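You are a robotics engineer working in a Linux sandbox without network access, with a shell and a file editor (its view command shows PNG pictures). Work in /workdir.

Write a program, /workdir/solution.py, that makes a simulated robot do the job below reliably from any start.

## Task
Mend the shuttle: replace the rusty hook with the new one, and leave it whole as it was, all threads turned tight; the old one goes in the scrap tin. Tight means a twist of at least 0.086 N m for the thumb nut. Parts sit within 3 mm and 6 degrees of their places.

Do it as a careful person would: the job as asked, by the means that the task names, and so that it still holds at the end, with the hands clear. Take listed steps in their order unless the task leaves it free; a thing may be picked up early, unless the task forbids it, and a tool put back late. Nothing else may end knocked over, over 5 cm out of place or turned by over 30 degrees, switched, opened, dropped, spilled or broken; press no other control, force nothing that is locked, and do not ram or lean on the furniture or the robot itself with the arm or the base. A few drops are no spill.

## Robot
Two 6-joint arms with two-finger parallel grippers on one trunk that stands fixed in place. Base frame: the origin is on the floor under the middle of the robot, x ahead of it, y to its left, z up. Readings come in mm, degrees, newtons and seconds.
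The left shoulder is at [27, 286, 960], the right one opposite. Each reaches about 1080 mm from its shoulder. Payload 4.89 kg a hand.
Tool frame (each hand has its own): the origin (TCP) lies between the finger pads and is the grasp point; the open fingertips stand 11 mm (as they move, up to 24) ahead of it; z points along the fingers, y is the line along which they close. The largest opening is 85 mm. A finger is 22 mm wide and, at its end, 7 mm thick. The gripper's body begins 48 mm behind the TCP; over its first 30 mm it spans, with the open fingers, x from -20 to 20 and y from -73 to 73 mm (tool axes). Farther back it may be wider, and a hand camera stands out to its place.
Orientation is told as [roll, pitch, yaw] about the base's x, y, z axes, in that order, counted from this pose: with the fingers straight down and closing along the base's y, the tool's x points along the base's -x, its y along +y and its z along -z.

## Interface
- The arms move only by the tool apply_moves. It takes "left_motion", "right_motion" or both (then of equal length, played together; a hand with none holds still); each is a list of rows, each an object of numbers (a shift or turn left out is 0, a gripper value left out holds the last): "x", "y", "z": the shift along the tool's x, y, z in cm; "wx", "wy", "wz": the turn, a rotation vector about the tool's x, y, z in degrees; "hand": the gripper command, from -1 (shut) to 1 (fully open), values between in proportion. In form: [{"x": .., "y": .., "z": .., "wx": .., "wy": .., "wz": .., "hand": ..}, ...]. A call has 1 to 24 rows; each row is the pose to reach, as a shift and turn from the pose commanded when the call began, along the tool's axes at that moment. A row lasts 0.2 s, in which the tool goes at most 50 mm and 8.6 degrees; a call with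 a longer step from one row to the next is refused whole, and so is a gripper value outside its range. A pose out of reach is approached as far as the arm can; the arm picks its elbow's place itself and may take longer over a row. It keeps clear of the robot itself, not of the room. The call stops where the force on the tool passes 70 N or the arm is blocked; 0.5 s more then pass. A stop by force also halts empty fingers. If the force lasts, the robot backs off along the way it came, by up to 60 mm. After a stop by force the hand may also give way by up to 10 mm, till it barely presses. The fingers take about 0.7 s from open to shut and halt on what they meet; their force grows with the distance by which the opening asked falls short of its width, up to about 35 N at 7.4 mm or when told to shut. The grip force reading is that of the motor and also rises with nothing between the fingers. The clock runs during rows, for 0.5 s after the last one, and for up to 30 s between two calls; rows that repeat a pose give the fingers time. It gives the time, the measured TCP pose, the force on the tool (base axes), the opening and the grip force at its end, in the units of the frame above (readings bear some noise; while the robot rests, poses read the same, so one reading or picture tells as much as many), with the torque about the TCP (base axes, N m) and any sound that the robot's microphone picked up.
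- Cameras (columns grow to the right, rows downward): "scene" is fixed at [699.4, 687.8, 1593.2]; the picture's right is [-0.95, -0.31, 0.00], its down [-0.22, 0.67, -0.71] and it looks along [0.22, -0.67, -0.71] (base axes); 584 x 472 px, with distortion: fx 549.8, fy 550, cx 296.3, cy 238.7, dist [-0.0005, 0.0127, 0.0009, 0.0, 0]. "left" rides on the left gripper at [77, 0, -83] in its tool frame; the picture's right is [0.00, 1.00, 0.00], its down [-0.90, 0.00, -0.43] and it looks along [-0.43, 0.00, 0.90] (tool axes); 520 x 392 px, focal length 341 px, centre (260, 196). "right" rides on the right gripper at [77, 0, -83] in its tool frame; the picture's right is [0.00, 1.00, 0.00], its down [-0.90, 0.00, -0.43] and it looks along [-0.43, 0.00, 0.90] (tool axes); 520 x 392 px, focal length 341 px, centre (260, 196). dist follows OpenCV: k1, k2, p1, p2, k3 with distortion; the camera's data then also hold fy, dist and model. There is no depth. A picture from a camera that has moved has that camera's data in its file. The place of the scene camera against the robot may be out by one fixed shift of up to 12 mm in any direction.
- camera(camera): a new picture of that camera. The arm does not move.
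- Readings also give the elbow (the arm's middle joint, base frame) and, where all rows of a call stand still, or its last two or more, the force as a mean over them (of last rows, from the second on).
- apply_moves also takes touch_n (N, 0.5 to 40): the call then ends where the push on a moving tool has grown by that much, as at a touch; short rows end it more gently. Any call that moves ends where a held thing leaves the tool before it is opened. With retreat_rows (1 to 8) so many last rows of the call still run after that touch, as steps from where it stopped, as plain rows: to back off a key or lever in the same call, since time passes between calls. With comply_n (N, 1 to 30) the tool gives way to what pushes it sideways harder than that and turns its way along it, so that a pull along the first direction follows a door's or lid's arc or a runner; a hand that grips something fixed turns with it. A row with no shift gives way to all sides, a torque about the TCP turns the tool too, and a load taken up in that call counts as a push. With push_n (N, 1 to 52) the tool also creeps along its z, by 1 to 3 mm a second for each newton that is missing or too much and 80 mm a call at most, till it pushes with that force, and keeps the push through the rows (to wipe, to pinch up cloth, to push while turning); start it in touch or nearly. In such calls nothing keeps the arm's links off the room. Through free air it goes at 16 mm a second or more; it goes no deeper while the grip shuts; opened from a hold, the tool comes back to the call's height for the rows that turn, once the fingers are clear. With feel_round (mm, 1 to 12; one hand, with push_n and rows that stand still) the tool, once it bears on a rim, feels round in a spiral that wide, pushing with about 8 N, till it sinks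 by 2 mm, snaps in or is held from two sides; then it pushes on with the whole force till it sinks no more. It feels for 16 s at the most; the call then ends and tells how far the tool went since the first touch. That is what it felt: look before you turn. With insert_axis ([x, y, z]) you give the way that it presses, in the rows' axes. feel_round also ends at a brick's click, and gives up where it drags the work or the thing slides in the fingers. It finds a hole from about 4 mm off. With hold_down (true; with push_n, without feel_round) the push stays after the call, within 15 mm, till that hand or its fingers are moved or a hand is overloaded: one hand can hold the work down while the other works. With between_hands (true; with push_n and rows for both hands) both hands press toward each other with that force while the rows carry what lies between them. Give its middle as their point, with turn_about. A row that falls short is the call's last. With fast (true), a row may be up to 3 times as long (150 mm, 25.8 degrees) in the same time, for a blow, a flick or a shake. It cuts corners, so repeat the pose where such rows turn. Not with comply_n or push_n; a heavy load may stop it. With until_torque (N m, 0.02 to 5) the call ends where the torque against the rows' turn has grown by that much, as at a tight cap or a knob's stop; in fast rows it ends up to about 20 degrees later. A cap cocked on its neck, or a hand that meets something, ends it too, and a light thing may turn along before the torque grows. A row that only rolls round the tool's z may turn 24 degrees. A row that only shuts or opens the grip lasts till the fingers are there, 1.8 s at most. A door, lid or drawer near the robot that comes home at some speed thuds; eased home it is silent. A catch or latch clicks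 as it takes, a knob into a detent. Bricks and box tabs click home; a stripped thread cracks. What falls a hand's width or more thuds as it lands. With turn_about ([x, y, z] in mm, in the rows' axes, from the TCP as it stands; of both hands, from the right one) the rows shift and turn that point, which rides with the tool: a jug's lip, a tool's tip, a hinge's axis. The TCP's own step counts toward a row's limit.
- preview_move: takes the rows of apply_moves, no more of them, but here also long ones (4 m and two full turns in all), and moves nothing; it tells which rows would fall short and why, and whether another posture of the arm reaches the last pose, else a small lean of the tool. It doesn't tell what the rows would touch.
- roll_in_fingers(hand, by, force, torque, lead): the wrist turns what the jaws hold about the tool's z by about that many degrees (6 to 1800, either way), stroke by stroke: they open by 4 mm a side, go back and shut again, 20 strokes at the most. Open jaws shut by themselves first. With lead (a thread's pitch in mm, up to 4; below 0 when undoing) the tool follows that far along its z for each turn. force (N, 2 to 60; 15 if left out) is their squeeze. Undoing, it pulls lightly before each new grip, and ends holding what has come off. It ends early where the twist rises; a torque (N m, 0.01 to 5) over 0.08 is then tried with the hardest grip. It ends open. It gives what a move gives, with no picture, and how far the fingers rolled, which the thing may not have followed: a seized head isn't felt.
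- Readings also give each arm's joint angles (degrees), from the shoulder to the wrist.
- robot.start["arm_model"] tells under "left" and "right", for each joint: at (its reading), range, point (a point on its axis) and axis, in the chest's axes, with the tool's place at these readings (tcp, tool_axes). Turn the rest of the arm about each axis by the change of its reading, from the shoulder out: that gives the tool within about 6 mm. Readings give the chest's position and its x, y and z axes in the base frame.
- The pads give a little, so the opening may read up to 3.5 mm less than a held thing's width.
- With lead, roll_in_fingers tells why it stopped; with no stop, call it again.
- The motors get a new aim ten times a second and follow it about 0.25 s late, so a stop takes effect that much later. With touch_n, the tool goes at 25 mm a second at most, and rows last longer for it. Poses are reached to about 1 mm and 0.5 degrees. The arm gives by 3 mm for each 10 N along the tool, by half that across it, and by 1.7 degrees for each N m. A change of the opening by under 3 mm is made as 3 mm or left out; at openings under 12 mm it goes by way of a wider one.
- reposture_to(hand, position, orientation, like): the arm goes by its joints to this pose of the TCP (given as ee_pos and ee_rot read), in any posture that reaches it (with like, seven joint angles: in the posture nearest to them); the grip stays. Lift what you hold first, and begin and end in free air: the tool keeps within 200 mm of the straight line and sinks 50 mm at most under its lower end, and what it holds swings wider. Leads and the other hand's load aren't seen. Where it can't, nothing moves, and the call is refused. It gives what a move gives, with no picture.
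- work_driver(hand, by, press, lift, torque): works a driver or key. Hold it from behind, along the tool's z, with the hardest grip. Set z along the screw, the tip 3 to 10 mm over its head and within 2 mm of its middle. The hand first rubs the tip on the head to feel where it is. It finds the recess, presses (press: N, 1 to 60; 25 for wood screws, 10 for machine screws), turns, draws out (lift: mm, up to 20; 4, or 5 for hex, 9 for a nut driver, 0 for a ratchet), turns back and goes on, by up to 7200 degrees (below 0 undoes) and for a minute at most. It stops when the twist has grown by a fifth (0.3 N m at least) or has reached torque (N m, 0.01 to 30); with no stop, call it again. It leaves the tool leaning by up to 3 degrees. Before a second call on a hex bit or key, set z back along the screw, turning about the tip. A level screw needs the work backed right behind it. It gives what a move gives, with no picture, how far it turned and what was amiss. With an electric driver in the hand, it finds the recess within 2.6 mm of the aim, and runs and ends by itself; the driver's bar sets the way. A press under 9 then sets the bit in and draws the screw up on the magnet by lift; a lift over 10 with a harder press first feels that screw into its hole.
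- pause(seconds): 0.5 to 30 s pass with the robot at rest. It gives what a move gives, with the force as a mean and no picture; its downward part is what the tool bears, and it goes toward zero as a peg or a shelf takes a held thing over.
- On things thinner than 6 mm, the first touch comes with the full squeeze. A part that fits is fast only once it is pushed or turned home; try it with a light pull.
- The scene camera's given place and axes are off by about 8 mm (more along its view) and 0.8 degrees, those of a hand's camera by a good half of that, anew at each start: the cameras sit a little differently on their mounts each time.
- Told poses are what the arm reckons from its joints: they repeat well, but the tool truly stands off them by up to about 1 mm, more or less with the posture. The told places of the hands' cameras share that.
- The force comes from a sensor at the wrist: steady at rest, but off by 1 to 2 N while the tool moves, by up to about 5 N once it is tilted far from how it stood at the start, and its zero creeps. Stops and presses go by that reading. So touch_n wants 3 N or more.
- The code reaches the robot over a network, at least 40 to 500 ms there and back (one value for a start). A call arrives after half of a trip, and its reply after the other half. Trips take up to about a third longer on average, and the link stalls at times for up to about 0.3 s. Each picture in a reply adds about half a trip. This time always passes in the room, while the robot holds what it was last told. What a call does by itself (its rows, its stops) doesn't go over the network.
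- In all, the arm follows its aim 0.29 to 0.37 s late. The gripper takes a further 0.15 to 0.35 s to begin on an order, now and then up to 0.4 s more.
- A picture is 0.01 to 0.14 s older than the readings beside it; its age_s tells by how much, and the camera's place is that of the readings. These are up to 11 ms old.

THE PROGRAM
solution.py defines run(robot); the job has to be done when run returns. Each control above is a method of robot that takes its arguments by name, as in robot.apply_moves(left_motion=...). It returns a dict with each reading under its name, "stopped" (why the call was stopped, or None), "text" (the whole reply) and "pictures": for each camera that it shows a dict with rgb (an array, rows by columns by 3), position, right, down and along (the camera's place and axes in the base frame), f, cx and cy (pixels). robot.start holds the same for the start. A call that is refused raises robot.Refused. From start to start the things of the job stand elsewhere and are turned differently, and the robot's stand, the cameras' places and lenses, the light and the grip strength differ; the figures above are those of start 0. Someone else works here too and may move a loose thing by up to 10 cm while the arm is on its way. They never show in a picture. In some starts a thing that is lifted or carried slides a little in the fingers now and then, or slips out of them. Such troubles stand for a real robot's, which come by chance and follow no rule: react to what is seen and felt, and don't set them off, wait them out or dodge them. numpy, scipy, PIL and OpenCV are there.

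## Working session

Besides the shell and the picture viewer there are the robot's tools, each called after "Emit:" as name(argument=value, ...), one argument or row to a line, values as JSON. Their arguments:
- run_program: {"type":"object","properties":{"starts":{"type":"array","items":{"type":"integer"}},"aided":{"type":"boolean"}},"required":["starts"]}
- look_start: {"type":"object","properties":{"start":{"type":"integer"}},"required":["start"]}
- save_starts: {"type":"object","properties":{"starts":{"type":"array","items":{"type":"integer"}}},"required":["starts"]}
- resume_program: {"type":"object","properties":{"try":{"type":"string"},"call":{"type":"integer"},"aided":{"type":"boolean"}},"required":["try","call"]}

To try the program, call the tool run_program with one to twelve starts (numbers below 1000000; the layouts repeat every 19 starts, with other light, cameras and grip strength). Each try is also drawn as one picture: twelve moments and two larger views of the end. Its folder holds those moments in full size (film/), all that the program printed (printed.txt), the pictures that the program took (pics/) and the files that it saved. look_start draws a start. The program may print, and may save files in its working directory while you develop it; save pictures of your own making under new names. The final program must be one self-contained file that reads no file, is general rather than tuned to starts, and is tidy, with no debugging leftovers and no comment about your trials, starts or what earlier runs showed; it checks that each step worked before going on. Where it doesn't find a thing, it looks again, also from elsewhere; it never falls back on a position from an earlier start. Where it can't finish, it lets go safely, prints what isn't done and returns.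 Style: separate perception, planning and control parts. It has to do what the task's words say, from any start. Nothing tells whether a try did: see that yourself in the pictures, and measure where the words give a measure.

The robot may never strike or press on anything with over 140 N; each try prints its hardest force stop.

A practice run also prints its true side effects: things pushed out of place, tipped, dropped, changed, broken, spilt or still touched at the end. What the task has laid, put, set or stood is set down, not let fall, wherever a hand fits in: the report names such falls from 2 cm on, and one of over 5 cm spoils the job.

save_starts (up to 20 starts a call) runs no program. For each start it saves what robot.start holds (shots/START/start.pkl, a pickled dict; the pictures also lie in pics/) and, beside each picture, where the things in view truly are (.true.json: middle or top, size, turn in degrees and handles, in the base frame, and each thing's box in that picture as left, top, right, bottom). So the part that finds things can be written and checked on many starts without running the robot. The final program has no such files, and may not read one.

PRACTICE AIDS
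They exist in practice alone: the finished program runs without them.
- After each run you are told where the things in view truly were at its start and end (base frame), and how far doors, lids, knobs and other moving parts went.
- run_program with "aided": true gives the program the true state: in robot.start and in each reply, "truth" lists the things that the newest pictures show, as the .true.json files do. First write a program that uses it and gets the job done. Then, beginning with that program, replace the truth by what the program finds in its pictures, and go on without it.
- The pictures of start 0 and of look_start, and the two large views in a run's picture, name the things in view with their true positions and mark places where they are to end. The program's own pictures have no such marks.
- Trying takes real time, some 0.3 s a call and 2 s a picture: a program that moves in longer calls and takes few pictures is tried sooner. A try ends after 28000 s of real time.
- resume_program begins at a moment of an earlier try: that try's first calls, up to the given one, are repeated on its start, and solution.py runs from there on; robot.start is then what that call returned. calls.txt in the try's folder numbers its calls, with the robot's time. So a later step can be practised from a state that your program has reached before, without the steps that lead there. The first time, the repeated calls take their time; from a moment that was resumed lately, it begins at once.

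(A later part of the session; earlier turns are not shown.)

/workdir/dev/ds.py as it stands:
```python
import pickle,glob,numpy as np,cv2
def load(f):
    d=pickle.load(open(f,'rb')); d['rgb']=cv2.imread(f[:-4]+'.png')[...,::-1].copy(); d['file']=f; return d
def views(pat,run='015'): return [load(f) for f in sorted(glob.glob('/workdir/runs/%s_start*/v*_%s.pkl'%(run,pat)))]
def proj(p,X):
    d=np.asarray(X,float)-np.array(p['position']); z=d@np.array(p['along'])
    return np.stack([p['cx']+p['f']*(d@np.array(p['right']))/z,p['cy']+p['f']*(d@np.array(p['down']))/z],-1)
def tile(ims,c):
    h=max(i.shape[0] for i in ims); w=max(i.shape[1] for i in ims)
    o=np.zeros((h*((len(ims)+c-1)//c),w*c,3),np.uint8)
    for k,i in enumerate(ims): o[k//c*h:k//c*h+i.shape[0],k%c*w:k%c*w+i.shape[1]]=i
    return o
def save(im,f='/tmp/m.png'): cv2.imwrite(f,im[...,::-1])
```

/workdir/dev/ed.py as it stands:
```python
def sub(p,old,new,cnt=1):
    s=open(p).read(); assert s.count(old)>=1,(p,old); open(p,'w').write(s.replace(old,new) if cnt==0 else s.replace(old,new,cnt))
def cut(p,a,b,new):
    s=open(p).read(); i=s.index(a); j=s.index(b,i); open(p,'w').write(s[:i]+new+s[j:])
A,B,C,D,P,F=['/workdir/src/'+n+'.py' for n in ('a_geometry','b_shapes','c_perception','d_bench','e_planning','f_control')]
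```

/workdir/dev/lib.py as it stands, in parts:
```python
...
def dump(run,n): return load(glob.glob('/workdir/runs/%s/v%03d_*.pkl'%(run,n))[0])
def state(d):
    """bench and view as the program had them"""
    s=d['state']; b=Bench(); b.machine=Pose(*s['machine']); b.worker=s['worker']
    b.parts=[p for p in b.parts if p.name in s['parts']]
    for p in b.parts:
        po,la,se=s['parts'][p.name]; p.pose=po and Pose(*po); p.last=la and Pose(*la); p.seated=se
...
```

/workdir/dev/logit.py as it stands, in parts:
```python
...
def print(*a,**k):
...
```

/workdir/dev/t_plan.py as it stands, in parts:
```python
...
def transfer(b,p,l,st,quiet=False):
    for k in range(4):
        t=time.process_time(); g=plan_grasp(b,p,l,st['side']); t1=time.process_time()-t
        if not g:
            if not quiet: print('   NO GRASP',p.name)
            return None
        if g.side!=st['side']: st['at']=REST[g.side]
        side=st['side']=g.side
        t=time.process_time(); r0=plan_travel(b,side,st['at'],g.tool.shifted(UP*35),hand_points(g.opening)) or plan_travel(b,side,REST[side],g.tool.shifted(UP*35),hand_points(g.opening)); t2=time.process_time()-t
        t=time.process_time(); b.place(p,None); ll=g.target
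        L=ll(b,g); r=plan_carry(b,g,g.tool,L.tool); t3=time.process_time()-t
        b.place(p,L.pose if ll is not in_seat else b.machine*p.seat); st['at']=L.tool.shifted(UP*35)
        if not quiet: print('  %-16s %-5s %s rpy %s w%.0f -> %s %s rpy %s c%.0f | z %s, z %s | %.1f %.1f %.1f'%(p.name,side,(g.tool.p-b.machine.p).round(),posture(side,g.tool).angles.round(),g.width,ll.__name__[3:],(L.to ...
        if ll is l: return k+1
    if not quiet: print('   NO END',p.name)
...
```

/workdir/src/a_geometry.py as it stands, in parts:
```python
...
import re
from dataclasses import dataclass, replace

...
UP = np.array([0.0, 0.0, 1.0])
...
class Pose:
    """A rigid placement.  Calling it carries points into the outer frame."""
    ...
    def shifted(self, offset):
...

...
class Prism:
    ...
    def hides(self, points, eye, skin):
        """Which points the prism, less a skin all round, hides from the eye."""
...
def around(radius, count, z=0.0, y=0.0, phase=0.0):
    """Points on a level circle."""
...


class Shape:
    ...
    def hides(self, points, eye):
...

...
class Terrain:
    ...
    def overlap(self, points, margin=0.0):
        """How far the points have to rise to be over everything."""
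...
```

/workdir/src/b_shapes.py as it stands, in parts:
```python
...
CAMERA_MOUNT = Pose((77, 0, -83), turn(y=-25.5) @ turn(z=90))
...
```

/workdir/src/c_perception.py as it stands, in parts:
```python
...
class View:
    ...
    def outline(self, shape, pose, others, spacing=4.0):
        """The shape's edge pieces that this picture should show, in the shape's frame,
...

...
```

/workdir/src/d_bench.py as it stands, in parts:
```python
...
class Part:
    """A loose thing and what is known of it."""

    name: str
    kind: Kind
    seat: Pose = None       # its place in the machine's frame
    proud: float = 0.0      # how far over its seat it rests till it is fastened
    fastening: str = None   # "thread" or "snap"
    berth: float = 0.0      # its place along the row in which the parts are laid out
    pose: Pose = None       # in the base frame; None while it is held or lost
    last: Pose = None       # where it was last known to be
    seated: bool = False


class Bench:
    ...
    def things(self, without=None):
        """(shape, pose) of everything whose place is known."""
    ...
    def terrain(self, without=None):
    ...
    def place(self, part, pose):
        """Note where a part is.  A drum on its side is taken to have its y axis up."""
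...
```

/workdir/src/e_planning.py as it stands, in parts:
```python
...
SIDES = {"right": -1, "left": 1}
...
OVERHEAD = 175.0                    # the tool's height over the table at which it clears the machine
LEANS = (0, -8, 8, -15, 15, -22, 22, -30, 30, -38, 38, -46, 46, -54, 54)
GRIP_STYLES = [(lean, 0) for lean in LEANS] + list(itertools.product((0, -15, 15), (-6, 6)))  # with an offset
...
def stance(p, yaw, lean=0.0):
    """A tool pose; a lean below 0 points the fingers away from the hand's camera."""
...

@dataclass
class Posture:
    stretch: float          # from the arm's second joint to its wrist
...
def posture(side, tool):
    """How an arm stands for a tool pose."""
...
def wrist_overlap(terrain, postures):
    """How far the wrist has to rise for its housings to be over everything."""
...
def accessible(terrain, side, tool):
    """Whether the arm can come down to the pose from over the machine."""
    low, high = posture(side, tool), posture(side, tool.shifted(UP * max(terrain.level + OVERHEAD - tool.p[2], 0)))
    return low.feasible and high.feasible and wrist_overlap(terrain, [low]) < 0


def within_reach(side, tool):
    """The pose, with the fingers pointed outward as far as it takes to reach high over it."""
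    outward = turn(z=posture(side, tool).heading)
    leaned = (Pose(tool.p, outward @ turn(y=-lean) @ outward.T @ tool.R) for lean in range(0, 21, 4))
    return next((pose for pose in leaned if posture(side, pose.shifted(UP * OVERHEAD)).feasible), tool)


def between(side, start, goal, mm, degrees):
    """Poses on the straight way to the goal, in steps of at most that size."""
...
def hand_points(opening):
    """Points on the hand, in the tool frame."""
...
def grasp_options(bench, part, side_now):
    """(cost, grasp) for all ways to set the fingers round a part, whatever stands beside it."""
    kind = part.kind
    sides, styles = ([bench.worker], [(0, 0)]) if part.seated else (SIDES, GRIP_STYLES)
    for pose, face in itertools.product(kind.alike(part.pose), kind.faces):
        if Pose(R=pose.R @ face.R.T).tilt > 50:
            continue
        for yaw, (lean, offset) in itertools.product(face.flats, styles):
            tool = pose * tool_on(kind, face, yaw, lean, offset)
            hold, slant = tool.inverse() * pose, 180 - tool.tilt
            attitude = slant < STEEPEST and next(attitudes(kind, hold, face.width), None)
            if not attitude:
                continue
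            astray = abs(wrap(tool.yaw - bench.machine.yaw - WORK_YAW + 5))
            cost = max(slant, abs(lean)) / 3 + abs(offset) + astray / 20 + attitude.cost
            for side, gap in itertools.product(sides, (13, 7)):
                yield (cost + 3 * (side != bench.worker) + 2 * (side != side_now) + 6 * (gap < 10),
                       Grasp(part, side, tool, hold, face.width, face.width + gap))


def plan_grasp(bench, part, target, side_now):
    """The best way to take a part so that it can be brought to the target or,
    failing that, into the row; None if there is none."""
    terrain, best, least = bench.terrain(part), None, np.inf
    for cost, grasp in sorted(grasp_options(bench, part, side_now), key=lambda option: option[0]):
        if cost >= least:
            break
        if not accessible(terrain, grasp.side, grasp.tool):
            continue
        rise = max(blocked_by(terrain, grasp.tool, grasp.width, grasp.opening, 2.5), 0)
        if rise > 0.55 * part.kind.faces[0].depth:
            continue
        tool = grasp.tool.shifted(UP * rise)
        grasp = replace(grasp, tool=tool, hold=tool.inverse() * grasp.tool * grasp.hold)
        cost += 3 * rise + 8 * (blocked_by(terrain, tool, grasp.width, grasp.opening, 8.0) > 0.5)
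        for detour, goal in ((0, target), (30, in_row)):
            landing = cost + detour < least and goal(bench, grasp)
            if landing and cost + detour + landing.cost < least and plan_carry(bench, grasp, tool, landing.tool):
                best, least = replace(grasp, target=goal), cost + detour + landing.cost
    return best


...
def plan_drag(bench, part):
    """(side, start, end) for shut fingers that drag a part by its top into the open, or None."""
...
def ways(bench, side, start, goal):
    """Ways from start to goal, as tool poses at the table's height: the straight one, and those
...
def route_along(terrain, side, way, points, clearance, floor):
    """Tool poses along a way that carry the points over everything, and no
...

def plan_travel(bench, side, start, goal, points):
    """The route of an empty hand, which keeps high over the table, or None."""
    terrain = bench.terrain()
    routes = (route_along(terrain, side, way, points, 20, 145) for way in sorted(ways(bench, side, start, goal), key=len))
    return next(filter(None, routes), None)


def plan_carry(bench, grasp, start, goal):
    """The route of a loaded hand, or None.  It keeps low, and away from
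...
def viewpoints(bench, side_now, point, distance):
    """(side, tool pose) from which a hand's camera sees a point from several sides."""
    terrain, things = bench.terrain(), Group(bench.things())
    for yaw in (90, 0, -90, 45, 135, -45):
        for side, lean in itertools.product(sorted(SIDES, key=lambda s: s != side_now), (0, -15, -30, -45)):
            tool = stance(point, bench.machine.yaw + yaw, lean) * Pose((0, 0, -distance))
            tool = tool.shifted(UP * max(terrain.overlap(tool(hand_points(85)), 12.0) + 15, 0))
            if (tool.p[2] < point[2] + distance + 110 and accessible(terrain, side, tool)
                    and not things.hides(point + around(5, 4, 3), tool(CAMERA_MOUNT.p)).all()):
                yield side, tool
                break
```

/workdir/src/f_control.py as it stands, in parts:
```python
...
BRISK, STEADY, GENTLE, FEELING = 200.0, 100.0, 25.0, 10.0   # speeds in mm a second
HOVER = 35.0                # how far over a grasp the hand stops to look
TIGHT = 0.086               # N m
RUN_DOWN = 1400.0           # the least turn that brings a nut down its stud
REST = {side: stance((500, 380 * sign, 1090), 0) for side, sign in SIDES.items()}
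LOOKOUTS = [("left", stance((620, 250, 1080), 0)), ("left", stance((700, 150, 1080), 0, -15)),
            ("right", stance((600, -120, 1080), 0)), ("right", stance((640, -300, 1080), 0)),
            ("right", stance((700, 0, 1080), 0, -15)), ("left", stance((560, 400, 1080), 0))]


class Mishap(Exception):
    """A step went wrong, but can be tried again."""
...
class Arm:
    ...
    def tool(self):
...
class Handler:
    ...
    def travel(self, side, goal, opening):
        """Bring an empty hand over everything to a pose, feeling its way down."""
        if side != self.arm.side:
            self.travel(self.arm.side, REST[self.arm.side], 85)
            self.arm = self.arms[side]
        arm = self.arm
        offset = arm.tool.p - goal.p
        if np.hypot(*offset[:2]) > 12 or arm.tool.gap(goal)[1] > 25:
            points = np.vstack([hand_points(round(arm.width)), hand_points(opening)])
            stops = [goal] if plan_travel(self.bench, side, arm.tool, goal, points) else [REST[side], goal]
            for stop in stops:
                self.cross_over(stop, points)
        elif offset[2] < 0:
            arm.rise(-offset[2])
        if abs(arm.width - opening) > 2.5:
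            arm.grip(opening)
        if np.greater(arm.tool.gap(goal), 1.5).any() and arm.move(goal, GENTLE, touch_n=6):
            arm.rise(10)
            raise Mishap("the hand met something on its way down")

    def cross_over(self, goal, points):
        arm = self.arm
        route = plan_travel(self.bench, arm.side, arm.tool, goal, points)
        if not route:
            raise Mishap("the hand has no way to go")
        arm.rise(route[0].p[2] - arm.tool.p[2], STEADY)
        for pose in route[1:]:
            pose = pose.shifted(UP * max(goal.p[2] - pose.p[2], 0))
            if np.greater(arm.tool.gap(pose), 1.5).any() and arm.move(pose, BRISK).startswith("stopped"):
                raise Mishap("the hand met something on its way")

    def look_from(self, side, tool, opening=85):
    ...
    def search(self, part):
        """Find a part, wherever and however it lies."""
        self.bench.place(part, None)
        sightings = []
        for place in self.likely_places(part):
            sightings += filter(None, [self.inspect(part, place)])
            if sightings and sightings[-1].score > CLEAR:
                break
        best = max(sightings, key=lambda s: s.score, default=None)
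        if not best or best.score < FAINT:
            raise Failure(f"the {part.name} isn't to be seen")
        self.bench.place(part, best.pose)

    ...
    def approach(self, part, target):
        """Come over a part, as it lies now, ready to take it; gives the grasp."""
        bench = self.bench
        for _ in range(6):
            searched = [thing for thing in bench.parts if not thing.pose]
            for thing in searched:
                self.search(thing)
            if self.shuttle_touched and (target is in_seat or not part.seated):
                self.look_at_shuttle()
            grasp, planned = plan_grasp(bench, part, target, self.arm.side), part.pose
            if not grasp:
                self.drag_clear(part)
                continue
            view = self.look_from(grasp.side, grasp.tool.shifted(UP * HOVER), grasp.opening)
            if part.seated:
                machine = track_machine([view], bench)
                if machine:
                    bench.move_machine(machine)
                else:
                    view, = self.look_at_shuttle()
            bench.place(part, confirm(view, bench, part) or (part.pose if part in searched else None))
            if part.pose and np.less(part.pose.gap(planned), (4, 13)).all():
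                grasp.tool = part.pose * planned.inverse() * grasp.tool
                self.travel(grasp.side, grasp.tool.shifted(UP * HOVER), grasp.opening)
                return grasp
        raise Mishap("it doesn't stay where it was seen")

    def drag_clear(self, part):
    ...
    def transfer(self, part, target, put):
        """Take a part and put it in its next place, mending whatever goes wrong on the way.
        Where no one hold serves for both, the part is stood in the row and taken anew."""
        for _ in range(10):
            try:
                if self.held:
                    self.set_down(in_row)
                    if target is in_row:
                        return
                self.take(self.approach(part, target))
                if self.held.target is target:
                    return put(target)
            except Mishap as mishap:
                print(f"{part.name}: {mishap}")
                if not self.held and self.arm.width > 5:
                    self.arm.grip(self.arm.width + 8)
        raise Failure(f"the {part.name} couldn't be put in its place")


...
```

```bash
cd /workdir; grep -n -A45 "^== rusty hook" runs/023_start18/log.txt | cut -c1-220 | tail -32; grep -n -A28 "^== new hook" runs/023_start18/log.txt | cut -c1-220; grep "rusty" runs/023_start7/log.txt | cut -c1-200 | tail -4
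```

```text
216-      c160 662 r [793.6, 64.8, 800.0] [0.2, -10.3, 60.1] w22.9 F[-0.5, 0.8, -1.1] T-0.03  
217-      c161 664 r [794.2, 66.0, 804.0] [-0.1, -9.7, 60.2] w22.9 F[-1.0, 0.4, -1.2] T-0.05  
218-      c162 665 r [800.5, 150.3, 803.1] [0.2, -10.6, 60.1] w22.9 F[-0.9, -0.5, -0.3] T-0.03  
219-    v036 carry c163
220-    measure_hold rusty hook [ 0.3  0.  21.7] -> [-0.2  0.  21.4] world [802.5 154.  782.1] y-29.9 t11 | true [803.0, 153.0, 782.0] y-30 t11 (0.0s)
221-    confirm scrap tin [810.6 161.1 750.4] y49.5 t0 sc 0.66 | true [812.0, 162.0, 751.0] y49 t0 (0.3s)
222-      c164 668 r [801.8, 150.2, 800.1] [0.0, -9.5, 44.8] w22.9 F[-0.8, 0.6, -1.4] T-0.03  
223-    v037 carry c165
224-    measure_hold rusty hook [-0.2  0.  21.4] -> [-0.3 -0.  21.4] world [804.5 152.9 779.1] y-45.2 t10 | true [805.0, 152.0, 779.0] y-45 t10 (0.0s)
225-      c166 671 r [802.4, 150.1, 775.5] [-0.2, -10.0, 57.4] w22.9 F[-0.3, 0.5, 0.4] T-0.02 {'touch_n': 4} 
226-      c167 673 r [802.4, 150.1, 775.5] [-0.2, -10.0, 57.9] w34.8 F[-0.2, 0.4, 0.3] T-0.02  
227-      c168 674 r [802.5, 150.2, 810.3] [-0.2, -10.0, 57.9] w34.8 F[-0.9, 0.1, -2.0] T-0.04  
228-    v038 set_down c169
229-    confirm rusty hook [804.7 154.  750.9] y-30.0 t0 sc 0.68 | true [805.0, 153.0, 751.0] y-32 t0 (0.1s)
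230-      c170 677 r [802.7, 150.1, 909.2] [-0.2, -10.0, 57.9] w34.8 F[-0.6, 0.5, -0.6] T-0.03  
231-      c171 681 r [501.1, -380.7, 1088.9] [0.1, 0.1, 0.5] w34.8 F[-1.0, 1.1, -0.6] T0.00  
232-      c172 683 r [501.5, -381.2, 1088.7] [0.1, 0.1, 0.1] w85.1 F[-0.3, 0.8, -0.6] T0.00  
233-      c173 684 r [500.4, -379.5, 1090.5] [0.1, 0.1, 0.1] w85.1 F[-0.5, 0.1, 0.2] T-0.01 {'touch_n': 6} 
234-      c174 688 l [954.6, 116.5, 898.1] [0.1, -14.9, 0.0] w84.7 F[0.7, 0.6, -0.2] T-0.02  
235-      c175 692 l [954.3, 117.4, 824.2] [-0.3, -15.3, 0.2] w84.7 F[0.3, 0.3, 0.6] T-0.01 {'touch_n': 6} 
236-    v039 inspect c176
237-    leads new hook [976.8 117.1 746.8] y0.1 t0 0.76; [967.9 115.4 746.8] y-179.9 t180 0.59 | true [976.0, 117.0, 747.0] y-159 t0 (0.1s)
238-      c177 694 l [954.3, 117.4, 898.2] [-0.3, -15.2, 0.2] w84.7 F[0.7, 1.1, -0.4] T-0.05  
239-      c178 698 l [500.2, 380.0, 1090.9] [0.1, -0.1, -0.1] w84.7 F[0.4, 0.0, 0.1] T0.00  
240-      c179 703 r [935.6, 76.8, 900.5] [-0.6, -45.0, 45.5] w85.1 F[-0.7, 0.4, 0.6] T-0.09  
241-      c180 706 r [934.7, 77.8, 866.8] [0.1, -45.0, 45.0] w85.1 F[-2.0, 0.8, -0.5] T-0.20 {'touch_n': 6} 
242-    v040 inspect c181
243-    leads new hook [975.5 117.3 746.8] y0.1 t0 0.76; [975.5 117.4 746.8] y0.1 t0 0.76 | true [976.0, 117.0, 747.0] y-159 t0 (0.3s)
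244-    locate new hook [976.4 117.2 746.8] y0.1 t0 0.74 (0.7s)
245-== new hook in_seat
246-      c182 708 r [935.1, 77.8, 904.4] [0.1, -45.0, 45.0] w85.1 F[-1.6, 1.6, -0.4] T-0.25  
247-      c183 712 r [793.3, -50.0, 903.2] [0.2, 0.0, 90.0] w85.1 F[-0.7, 0.2, -0.7] T-0.02  
245:== new hook in_seat
246-      c182 708 r [935.1, 77.8, 904.4] [0.1, -45.0, 45.0] w85.1 F[-1.6, 1.6, -0.4] T-0.25  
247-      c183 712 r [793.3, -50.0, 903.2] [0.2, 0.0, 90.0] w85.1 F[-0.7, 0.2, -0.7] T-0.02  
248-      c184 713 r [793.2, -50.2, 903.2] [0.2, 0.0, 90.0] w70.3 F[-0.8, 0.5, -0.6] T-0.02  
249-      c185 714 r [794.3, -49.2, 901.0] [0.2, 0.0, 90.0] w70.3 F[-0.3, 0.1, -1.1] T-0.02 {'touch_n': 6} 
250-    v041 look_at_shuttle c186
251-    track_machine [794.1 -49.8 739.3] y0.0 t0[([864.0, -190.0, 807.0], -90.0)] (0.1s)
252-    plan_grasp new hook ('left', array([974.5, 119.8, 771.3]), array([ -0.,  22., 126.]), 35.8) (1.0s)
253-      c187 719 r [498.7, -380.9, 1087.5] [0.0, -0.5, 0.1] w70.3 F[0.1, 0.6, -1.2] T-0.03  
254-      c188 720 r [498.8, -380.9, 1087.6] [0.0, -0.5, 0.1] w85.1 F[-0.2, 0.5, -0.9] T-0.04  
255-      c189 721 r [500.3, -379.4, 1089.6] [0.0, 0.2, 0.1] w85.1 F[-0.6, 1.1, -1.2] T0.00 {'touch_n': 6} 
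256-!! Mishap ('the hand has no way to go',)
257-      c190 728 l [500.7, 380.0, 1091.1] [0.2, -0.1, -0.1] w84.7 F[0.5, 0.7, -0.6] T0.00  
258-    plan_grasp new hook ('left', array([974.5, 119.8, 771.3]), array([ -0.,  22., 126.]), 35.8) (0.8s)
259-!! Mishap ('the hand has no way to go',)
260-      c191 737 l [500.7, 380.0, 1091.1] [0.2, -0.1, -0.1] w84.7 F[0.5, 0.5, -0.3] T0.00  
261-    plan_grasp new hook ('left', array([974.5, 119.8, 771.3]), array([ -0.,  22., 126.]), 35.8) (0.7s)
262-!! Mishap ('the hand has no way to go',)
263-      c192 745 l [500.7, 380.0, 1091.1] [0.2, -0.1, -0.1] w84.7 F[0.4, 0.6, -0.3] T-0.01  
264-    plan_grasp new hook ('left', array([974.5, 119.8, 771.3]), array([ -0.,  22., 126.]), 35.8) (0.9s)
265-!! Mishap ('the hand has no way to go',)
266-      c193 753 l [500.7, 380.0, 1091.1] [0.2, -0.1, -0.1] w84.7 F[0.5, 0.6, -0.3] T0.00  
267-    plan_grasp new hook ('left', array([974.5, 119.8, 771.3]), array([ -0.,  22., 126.]), 35.8) (0.9s)
268-!! Mishap ('the hand has no way to go',)
269-      c194 761 l [500.7, 380.0, 1091.1] [0.2, -0.1, -0.1] w84.7 F[0.7, 0.6, -0.4] T0.00  
270-    plan_grasp new hook ('left', array([974.5, 119.8, 771.3]), array([ -0.,  22., 126.]), 35.8) (1.0s)
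271-!! Mishap ('the hand has no way to go',)
272-      c195 769 l [500.7, 380.0, 1091.1] [0.2, -0.1, -0.1] w84.7 F[0.3, 0.8, -0.2] T0.01  
273-    plan_grasp new hook ('left', array([974.5, 119.8, 771.3]), array([ -0.,  22., 126.]), 35.8) (0.8s)
    plan_grasp rusty hook ('right', array([ 644.7, -100.2,  863.6]), array([ 0., -0., 90.]), 35.8) (0.4s)
    confirm rusty hook [ 645.  -100.5  841.5] y-0.1 t0 sc 0.31 | true [645.0, -100.0, 841.0] y0 t0 (0.0s)
    measure_hold rusty hook [ 0.  -0.  22.3] -> [-0.4 -0.  22.1] world [765.9 196.1 785.6] y-30.4 t10 | true [766.0, 196.0, 785.0] y-30 t10 (0.0s)
    confirm rusty hook [764.  196.5 751.5] y-30.1 t0 sc 0.70 | true [764.0, 196.0, 751.0] y-30 t0 (0.1s)
```

View /workdir/runs/023_start7/film.png

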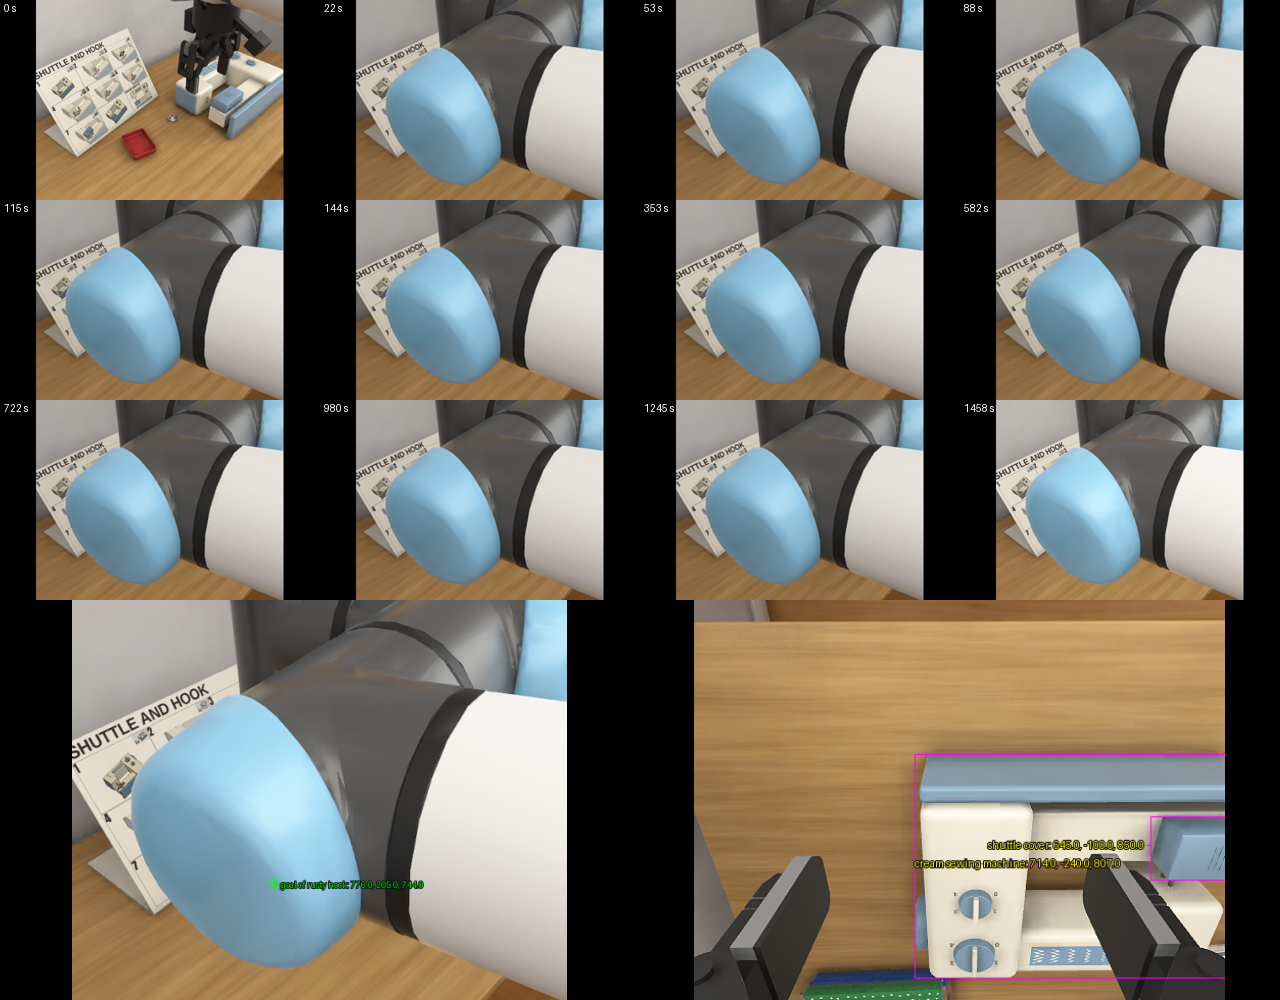

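```bash
cd /workdir && cat > /tmp/t7.py <<'E'
exec(open('/workdir/dev/lib.py').read())
d=dump('023_start18',41); b,v=state(d)
g=plan_grasp(b,b.new_hook,in_seat,'right'); print(g.side,g.tool.p,posture(g.side,g.tool))
print([ (t.outline.min(0),t.outline.max(0)) for t in b.tall])
T=b.terrain(); pts=hand_points(85); goal=g.tool.shifted(UP*35)
for way in list(ways(b,'left',REST['left'],goal))[:3]:
    for a,c in zip(way,way[1:]):
        poses=[a,*between('left',a,c,14,8)]; swept=np.vstack([p(pts) for p in poses])
        h=(T.overlap(swept,9)+20,T.level+145-swept[:,2].min(),wrist_overlap(T,[posture('left',p) for p in poses]))
        print(a.p,c.p,np.round(h),[round(posture('left',p.shifted(UP*max(h))).stretch) for p in poses[-5:]])
    print()
E
OMP_NUM_THREADS=1 python /tmp/t7.py
```

```text
left [974.47 119.84 771.32] Posture(stretch=np.float64(783.8651057696122), heading=np.float64(-6.108083178899408), angles=array([ -0.  ,  22.  , 126.09]), joints=array([[921.06, 193.09, 995.7 ],
       [825.1 , 203.36, 969.51],
       [839.36, 336.6 , 969.51]]))
[(array([1044., -136.]), array([1396.,  728.])), (array([1288., -456.]), array([1396., -320.]))]
[500.   380.   739.28] [974.47 119.84 739.28] [ 257.  159. -111.] [788, 795, 803, 810, 818]

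[500.   380.   739.28] [641.03  65.13 739.27] [  46.  156. -162.] [551, 562, 573, 584, 595]
[641.03  65.13 739.27] [641.03  65.13 739.27] [  47.  159. -129.] [545, 535, 525, 515, 505]
[641.03  65.13 739.27] [974.47 119.84 739.28] [ 257.  159. -110.] [771, 782, 794, 806, 818]

[500.   380.   739.28] [641.03  65.13 739.27] [  46.  156. -162.] [551, 562, 573, 584, 595]
[641.03  65.13 739.27] [641.03  65.13 739.27] [  47.  159. -129.] [545, 535, 525, 515, 505]
[641.03  65.13 739.27] [974.47 119.84 739.28] [ 257.  159. -110.] [771, 782, 794, 806, 818]
```

```bash
cd /workdir && cat > /tmp/e3.py <<'E'
exec(open('/workdir/dev/ed.py').read())
sub(F,'''REST = {side: stance((500, 380 * sign, 1090), 0) for side, sign in SIDES.items()}
''','')
sub(F,'''HOVER = 35.0                # how far over a grasp the hand stops to look
''','')
sub(P,'''LEANS = (''','''HOVER = 35.0                        # how far over a grasp the hand stops to look
LEANS = (''')
sub(P,'''@dataclass
class Posture:''','''REST = {side: stance((500, 380 * sign, 1090), 0) for side, sign in SIDES.items()}


@dataclass
class Posture:''')
cut(P,'''    low, high = posture(side, tool)''','''def within_reach''','''    high, low = tool.shifted(UP * max(terrain.level + OVERHEAD - tool.p[2], 0)), posture(side, tool)
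    return (low.feasible and posture(side, high).feasible and wrist_overlap(terrain, [low]) < 0
            and terrain.overlap(high(hand_points(85)), 11.0) < 20)


''')
sub(P,'''            if landing and cost + detour + landing.cost < least and plan_carry(bench, grasp, tool, landing.tool):
''','''            if (landing and cost + detour + landing.cost < least and plan_carry(bench, grasp, tool, landing.tool)
                    and plan_travel(bench, grasp.side, REST[grasp.side], tool)):
''')
sub(P,'''            for side, gap in itertools.product(sides, (13, 7)):
''','''            cost += 12 * sum(np.less(tool.gap(other), (8, 12)).all() for other in part.tries)
            for side, gap in itertools.product(sides, (13, 7)):
''')
sub(P,'''def plan_travel(bench, side, start, goal, points):
    """The route of an empty hand, which keeps high over the table, or None."""
    terrain = bench.terrain()
    routes = (route_along(terrain, side, way, points, 20, 145) for way in sorted(ways(bench, side, start, goal), key=len))
    return next(filter(None, routes), None)
''','''def plan_travel(bench, side, start, goal):
    """The route of an empty hand, open or shut, which keeps high over the table, or None."""
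    terrain, points = bench.terrain(), np.vstack([hand_points(0), hand_points(85)])
    by_length = sorted(ways(bench, side, start, goal), key=len)
    return next(filter(None, (route_along(terrain, side, way, points, 20, 145) for way in by_length)), None)
''')
sub(P,'''                    and not things.hides(point + around(5, 4, 3), tool(CAMERA_MOUNT.p)).all()):
''','''                    and not things.hides(point + around(5, 4, 3), tool(CAMERA_MOUNT.p)).all()
                    and plan_travel(bench, side, REST[side], tool)):
''')
sub(F,'''            points = np.vstack([hand_points(round(arm.width)), hand_points(opening)])
            stops = [goal] if plan_travel(self.bench, side, arm.tool, goal, points) else [REST[side], goal]
            for stop in stops:
                self.cross_over(stop, points)
''','''            for stop in [goal] if plan_travel(self.bench, side, arm.tool, goal) else [REST[side], goal]:
                self.cross_over(stop)
''')
sub(F,'''    def cross_over(self, goal, points):
        arm = self.arm
        route = plan_travel(self.bench, arm.side, arm.tool, goal, points)
''','''    def cross_over(self, goal):
        arm = self.arm
        route = plan_travel(self.bench, arm.side, arm.tool, goal)
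''')
sub(D,'''    seated: bool = False
''','''    seated: bool = False
    tries: list = field(default_factory=list)   # tool poses with which it couldn't be taken
''')
sub(A,"import dataclass, replace","import dataclass, field, replace")
sub(F,'''            self.bench.place(part, None)
            raise Mishap("the fingers met something")
''','''            self.bench.place(part, None)
            raise Mishap("the fingers met something")
''')
E
python /tmp/e3.py; sed -i 's/REST\[side\],g.tool.shifted(UP\*35),hand_points(g.opening))/REST[side],g.tool.shifted(UP*35))/; s/st\[.at.\],g.tool.shifted(UP\*35),hand_points(g.opening))/st["at"],g.tool.shifted(UP*35))/' dev/t_plan.py; grep -n "plan_travel" dev/*.py src/*.py | cut -c1-170
```

```text
dev/t_plan.py:19:        t=time.process_time(); r0=plan_travel(b,side,st["at"],g.tool.shifted(UP*35)) or plan_travel(b,side,REST[side],g.tool.shifted(UP*35)); t2=time.pro
src/e_planning.py:165:                    and plan_travel(bench, grasp.side, REST[grasp.side], tool)):
src/e_planning.py:305:def plan_travel(bench, side, start, goal):
src/e_planning.py:343:                    and plan_travel(bench, side, REST[side], tool)):
src/f_control.py:126:            for stop in [goal] if plan_travel(self.bench, side, arm.tool, goal) else [REST[side], goal]:
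src/f_control.py:138:        route = plan_travel(self.bench, arm.side, arm.tool, goal)
```

```bash
cd /workdir && cat > /tmp/e4.py <<'E'
exec(open('/workdir/dev/ed.py').read())
sub(D,"# tool poses with which it couldn't be taken","# tool poses from which it was tried to move it")
sub(F,'''                continue
            view = self.look_from(grasp.side''','''                continue
            part.tries.append(grasp.tool)
            view = self.look_from(grasp.side''')
sub(F,'''                return grasp
        raise''','''                return grasp
            part.tries.pop()
        raise''')
sub(F,'''        for _ in range(10):
            try:''','''        part.tries.clear()
        for _ in range(10):
            try:''')
E
python /tmp/e4.py
cat > dev/t_hook.py <<'E'
# the new hook and the tin, moved about as someone might: is there always a plan?
exec(open('/workdir/dev/t_plan.py').read().split("if __name__")[0])
import random
for run in sys.argv[1:]:
    fs=sorted(glob.glob('/workdir/runs/%s/v*_set_down.pkl'%run)); d=[x for x in map(load,fs) if x['state']['parts']['rusty hook'][0] is not None and x['state']['parts']['rusty hook'][0][0][2]<800][0]
    res=[]
    for sh in [np.zeros(3)]+list(around(95,6,phase=0.3)):
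        b,v=state(d); t=[t for x in fs[:1]+sorted(glob.glob('/workdir/runs/%s/v*_inspect.pkl'%run)) for t in load(x)['truth'] if t['name']=='new hook'][0]
        po=Pose(np.r_[t['centre'][:2],b.level+7.5]+sh)
        T=b.terrain(b.new_hook)
        if T.overlap(po(b.new_hook.kind.points),3)>0.5: res.append('-'); continue
        b.place(b.new_hook,po); t0=time.process_time()
        nv=len(list(itertools.islice(viewpoints(b,'right',po.p,80),3)))
        r=transfer(b,b.new_hook,in_seat,dict(side='right',at=REST['right']),True)
        res.append('%s/%d%s'%(r,nv,'' if r else str(po.p[:2].round())+str(bool(plan_drag(b,b.new_hook))) if b.new_hook.pose else ''))
    print(run,res,[t.outline[:,0].min() for t in b.tall],flush=True)
E
(OMP_NUM_THREADS=1 python dev/t_hook.py 023_start18 023_start4 023_start114 022_start111 022_start103 022_start104 022_start110 > /tmp/o1 2>&1 &  OMP_NUM_THREADS=1 python dev/t_hook.py 023_start17 023_start1 023_start2 022_start100 022_start101 022_start102 022_start105 022_start107 022_start109 >/tmp/o2 2>&1; wait); cat /tmp/o1 /tmp/o2
```

```text
023_start18 ['2/0', '-', '2/0', '2/0', '2/0', 'None/0[955.  24.]False', 'None/0[1046.   52.]False'] [np.float64(1044.0), np.float64(1288.0)]
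023_start4 ['2/0', '-', 'None/0[992.  91.]True', '2/0', '2/0', '-', '-'] [np.float64(1004.0), np.float64(1020.0), np.float64(1328.0)]
023_start114 ['2/0', '2/0', '2/0', '2/0', '2/0', '2/0', '2/0'] [np.float64(1064.0), np.float64(1116.0)]
022_start111 ['2/0', '2/0', '2/0', '2/0', '2/0', '-', '2/0'] [np.float64(1028.0), np.float64(1060.0)]
022_start103 ['2/0', '2/0', '-', '2/0', '1/0', '-', '-'] [np.float64(1080.0), np.float64(1080.0), np.float64(1304.0)]
022_start104 ['2/0', '-', '2/0', '-', '1/0', '-', 'None/0[986. -16.]False'] [np.float64(1000.0), np.float64(1008.0)]
022_start110 ['2/0', '-', '2/0', '-', '-', '-', '-'] [np.float64(960.0), np.float64(1012.0)]
023_start17 ['2/0', '-', '2/0', '2/0', '1/0', '1/0', '2/0'] [np.float64(1000.0), np.float64(1244.0), np.float64(1344.0)]
023_start1 ['1/0', '2/0', '2/0', '1/0', '1/0', '-', '-'] [np.float64(884.0), np.float64(1184.0)]
023_start2 ['1/0', '2/0', '-', '1/0', '2/0', '-', '-'] [np.float64(932.0), np.float64(968.0), np.float64(1184.0)]
022_start100 ['1/0', '-', '2/0', '1/0', '1/0', '1/0', '2/0'] [np.float64(972.0), np.float64(1024.0)]
022_start101 ['1/0', '1/0', '-', '1/0', '1/0', '-', '-'] [np.float64(852.0), np.float64(916.0), np.float64(1140.0)]
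022_start102 ['1/0', '2/0', '2/0', '1/0', '1/0', '-', '-'] [np.float64(884.0), np.float64(984.0), np.float64(1140.0)]
022_start105 ['1/0', '2/0', '-', '1/0', '1/0', '1/0', '2/0'] [np.float64(960.0), np.float64(1016.0)]
022_start107 ['1/0', '2/0', '2/0', '1/0', '1/0', '-', '2/0'] [np.float64(980.0), np.float64(1236.0)]
022_start109 ['2/0', '-', '2/0', '1/0', '1/0', '-', 'None/0[892. -14.]False'] [np.float64(896.0), np.float64(1188.0)]
```

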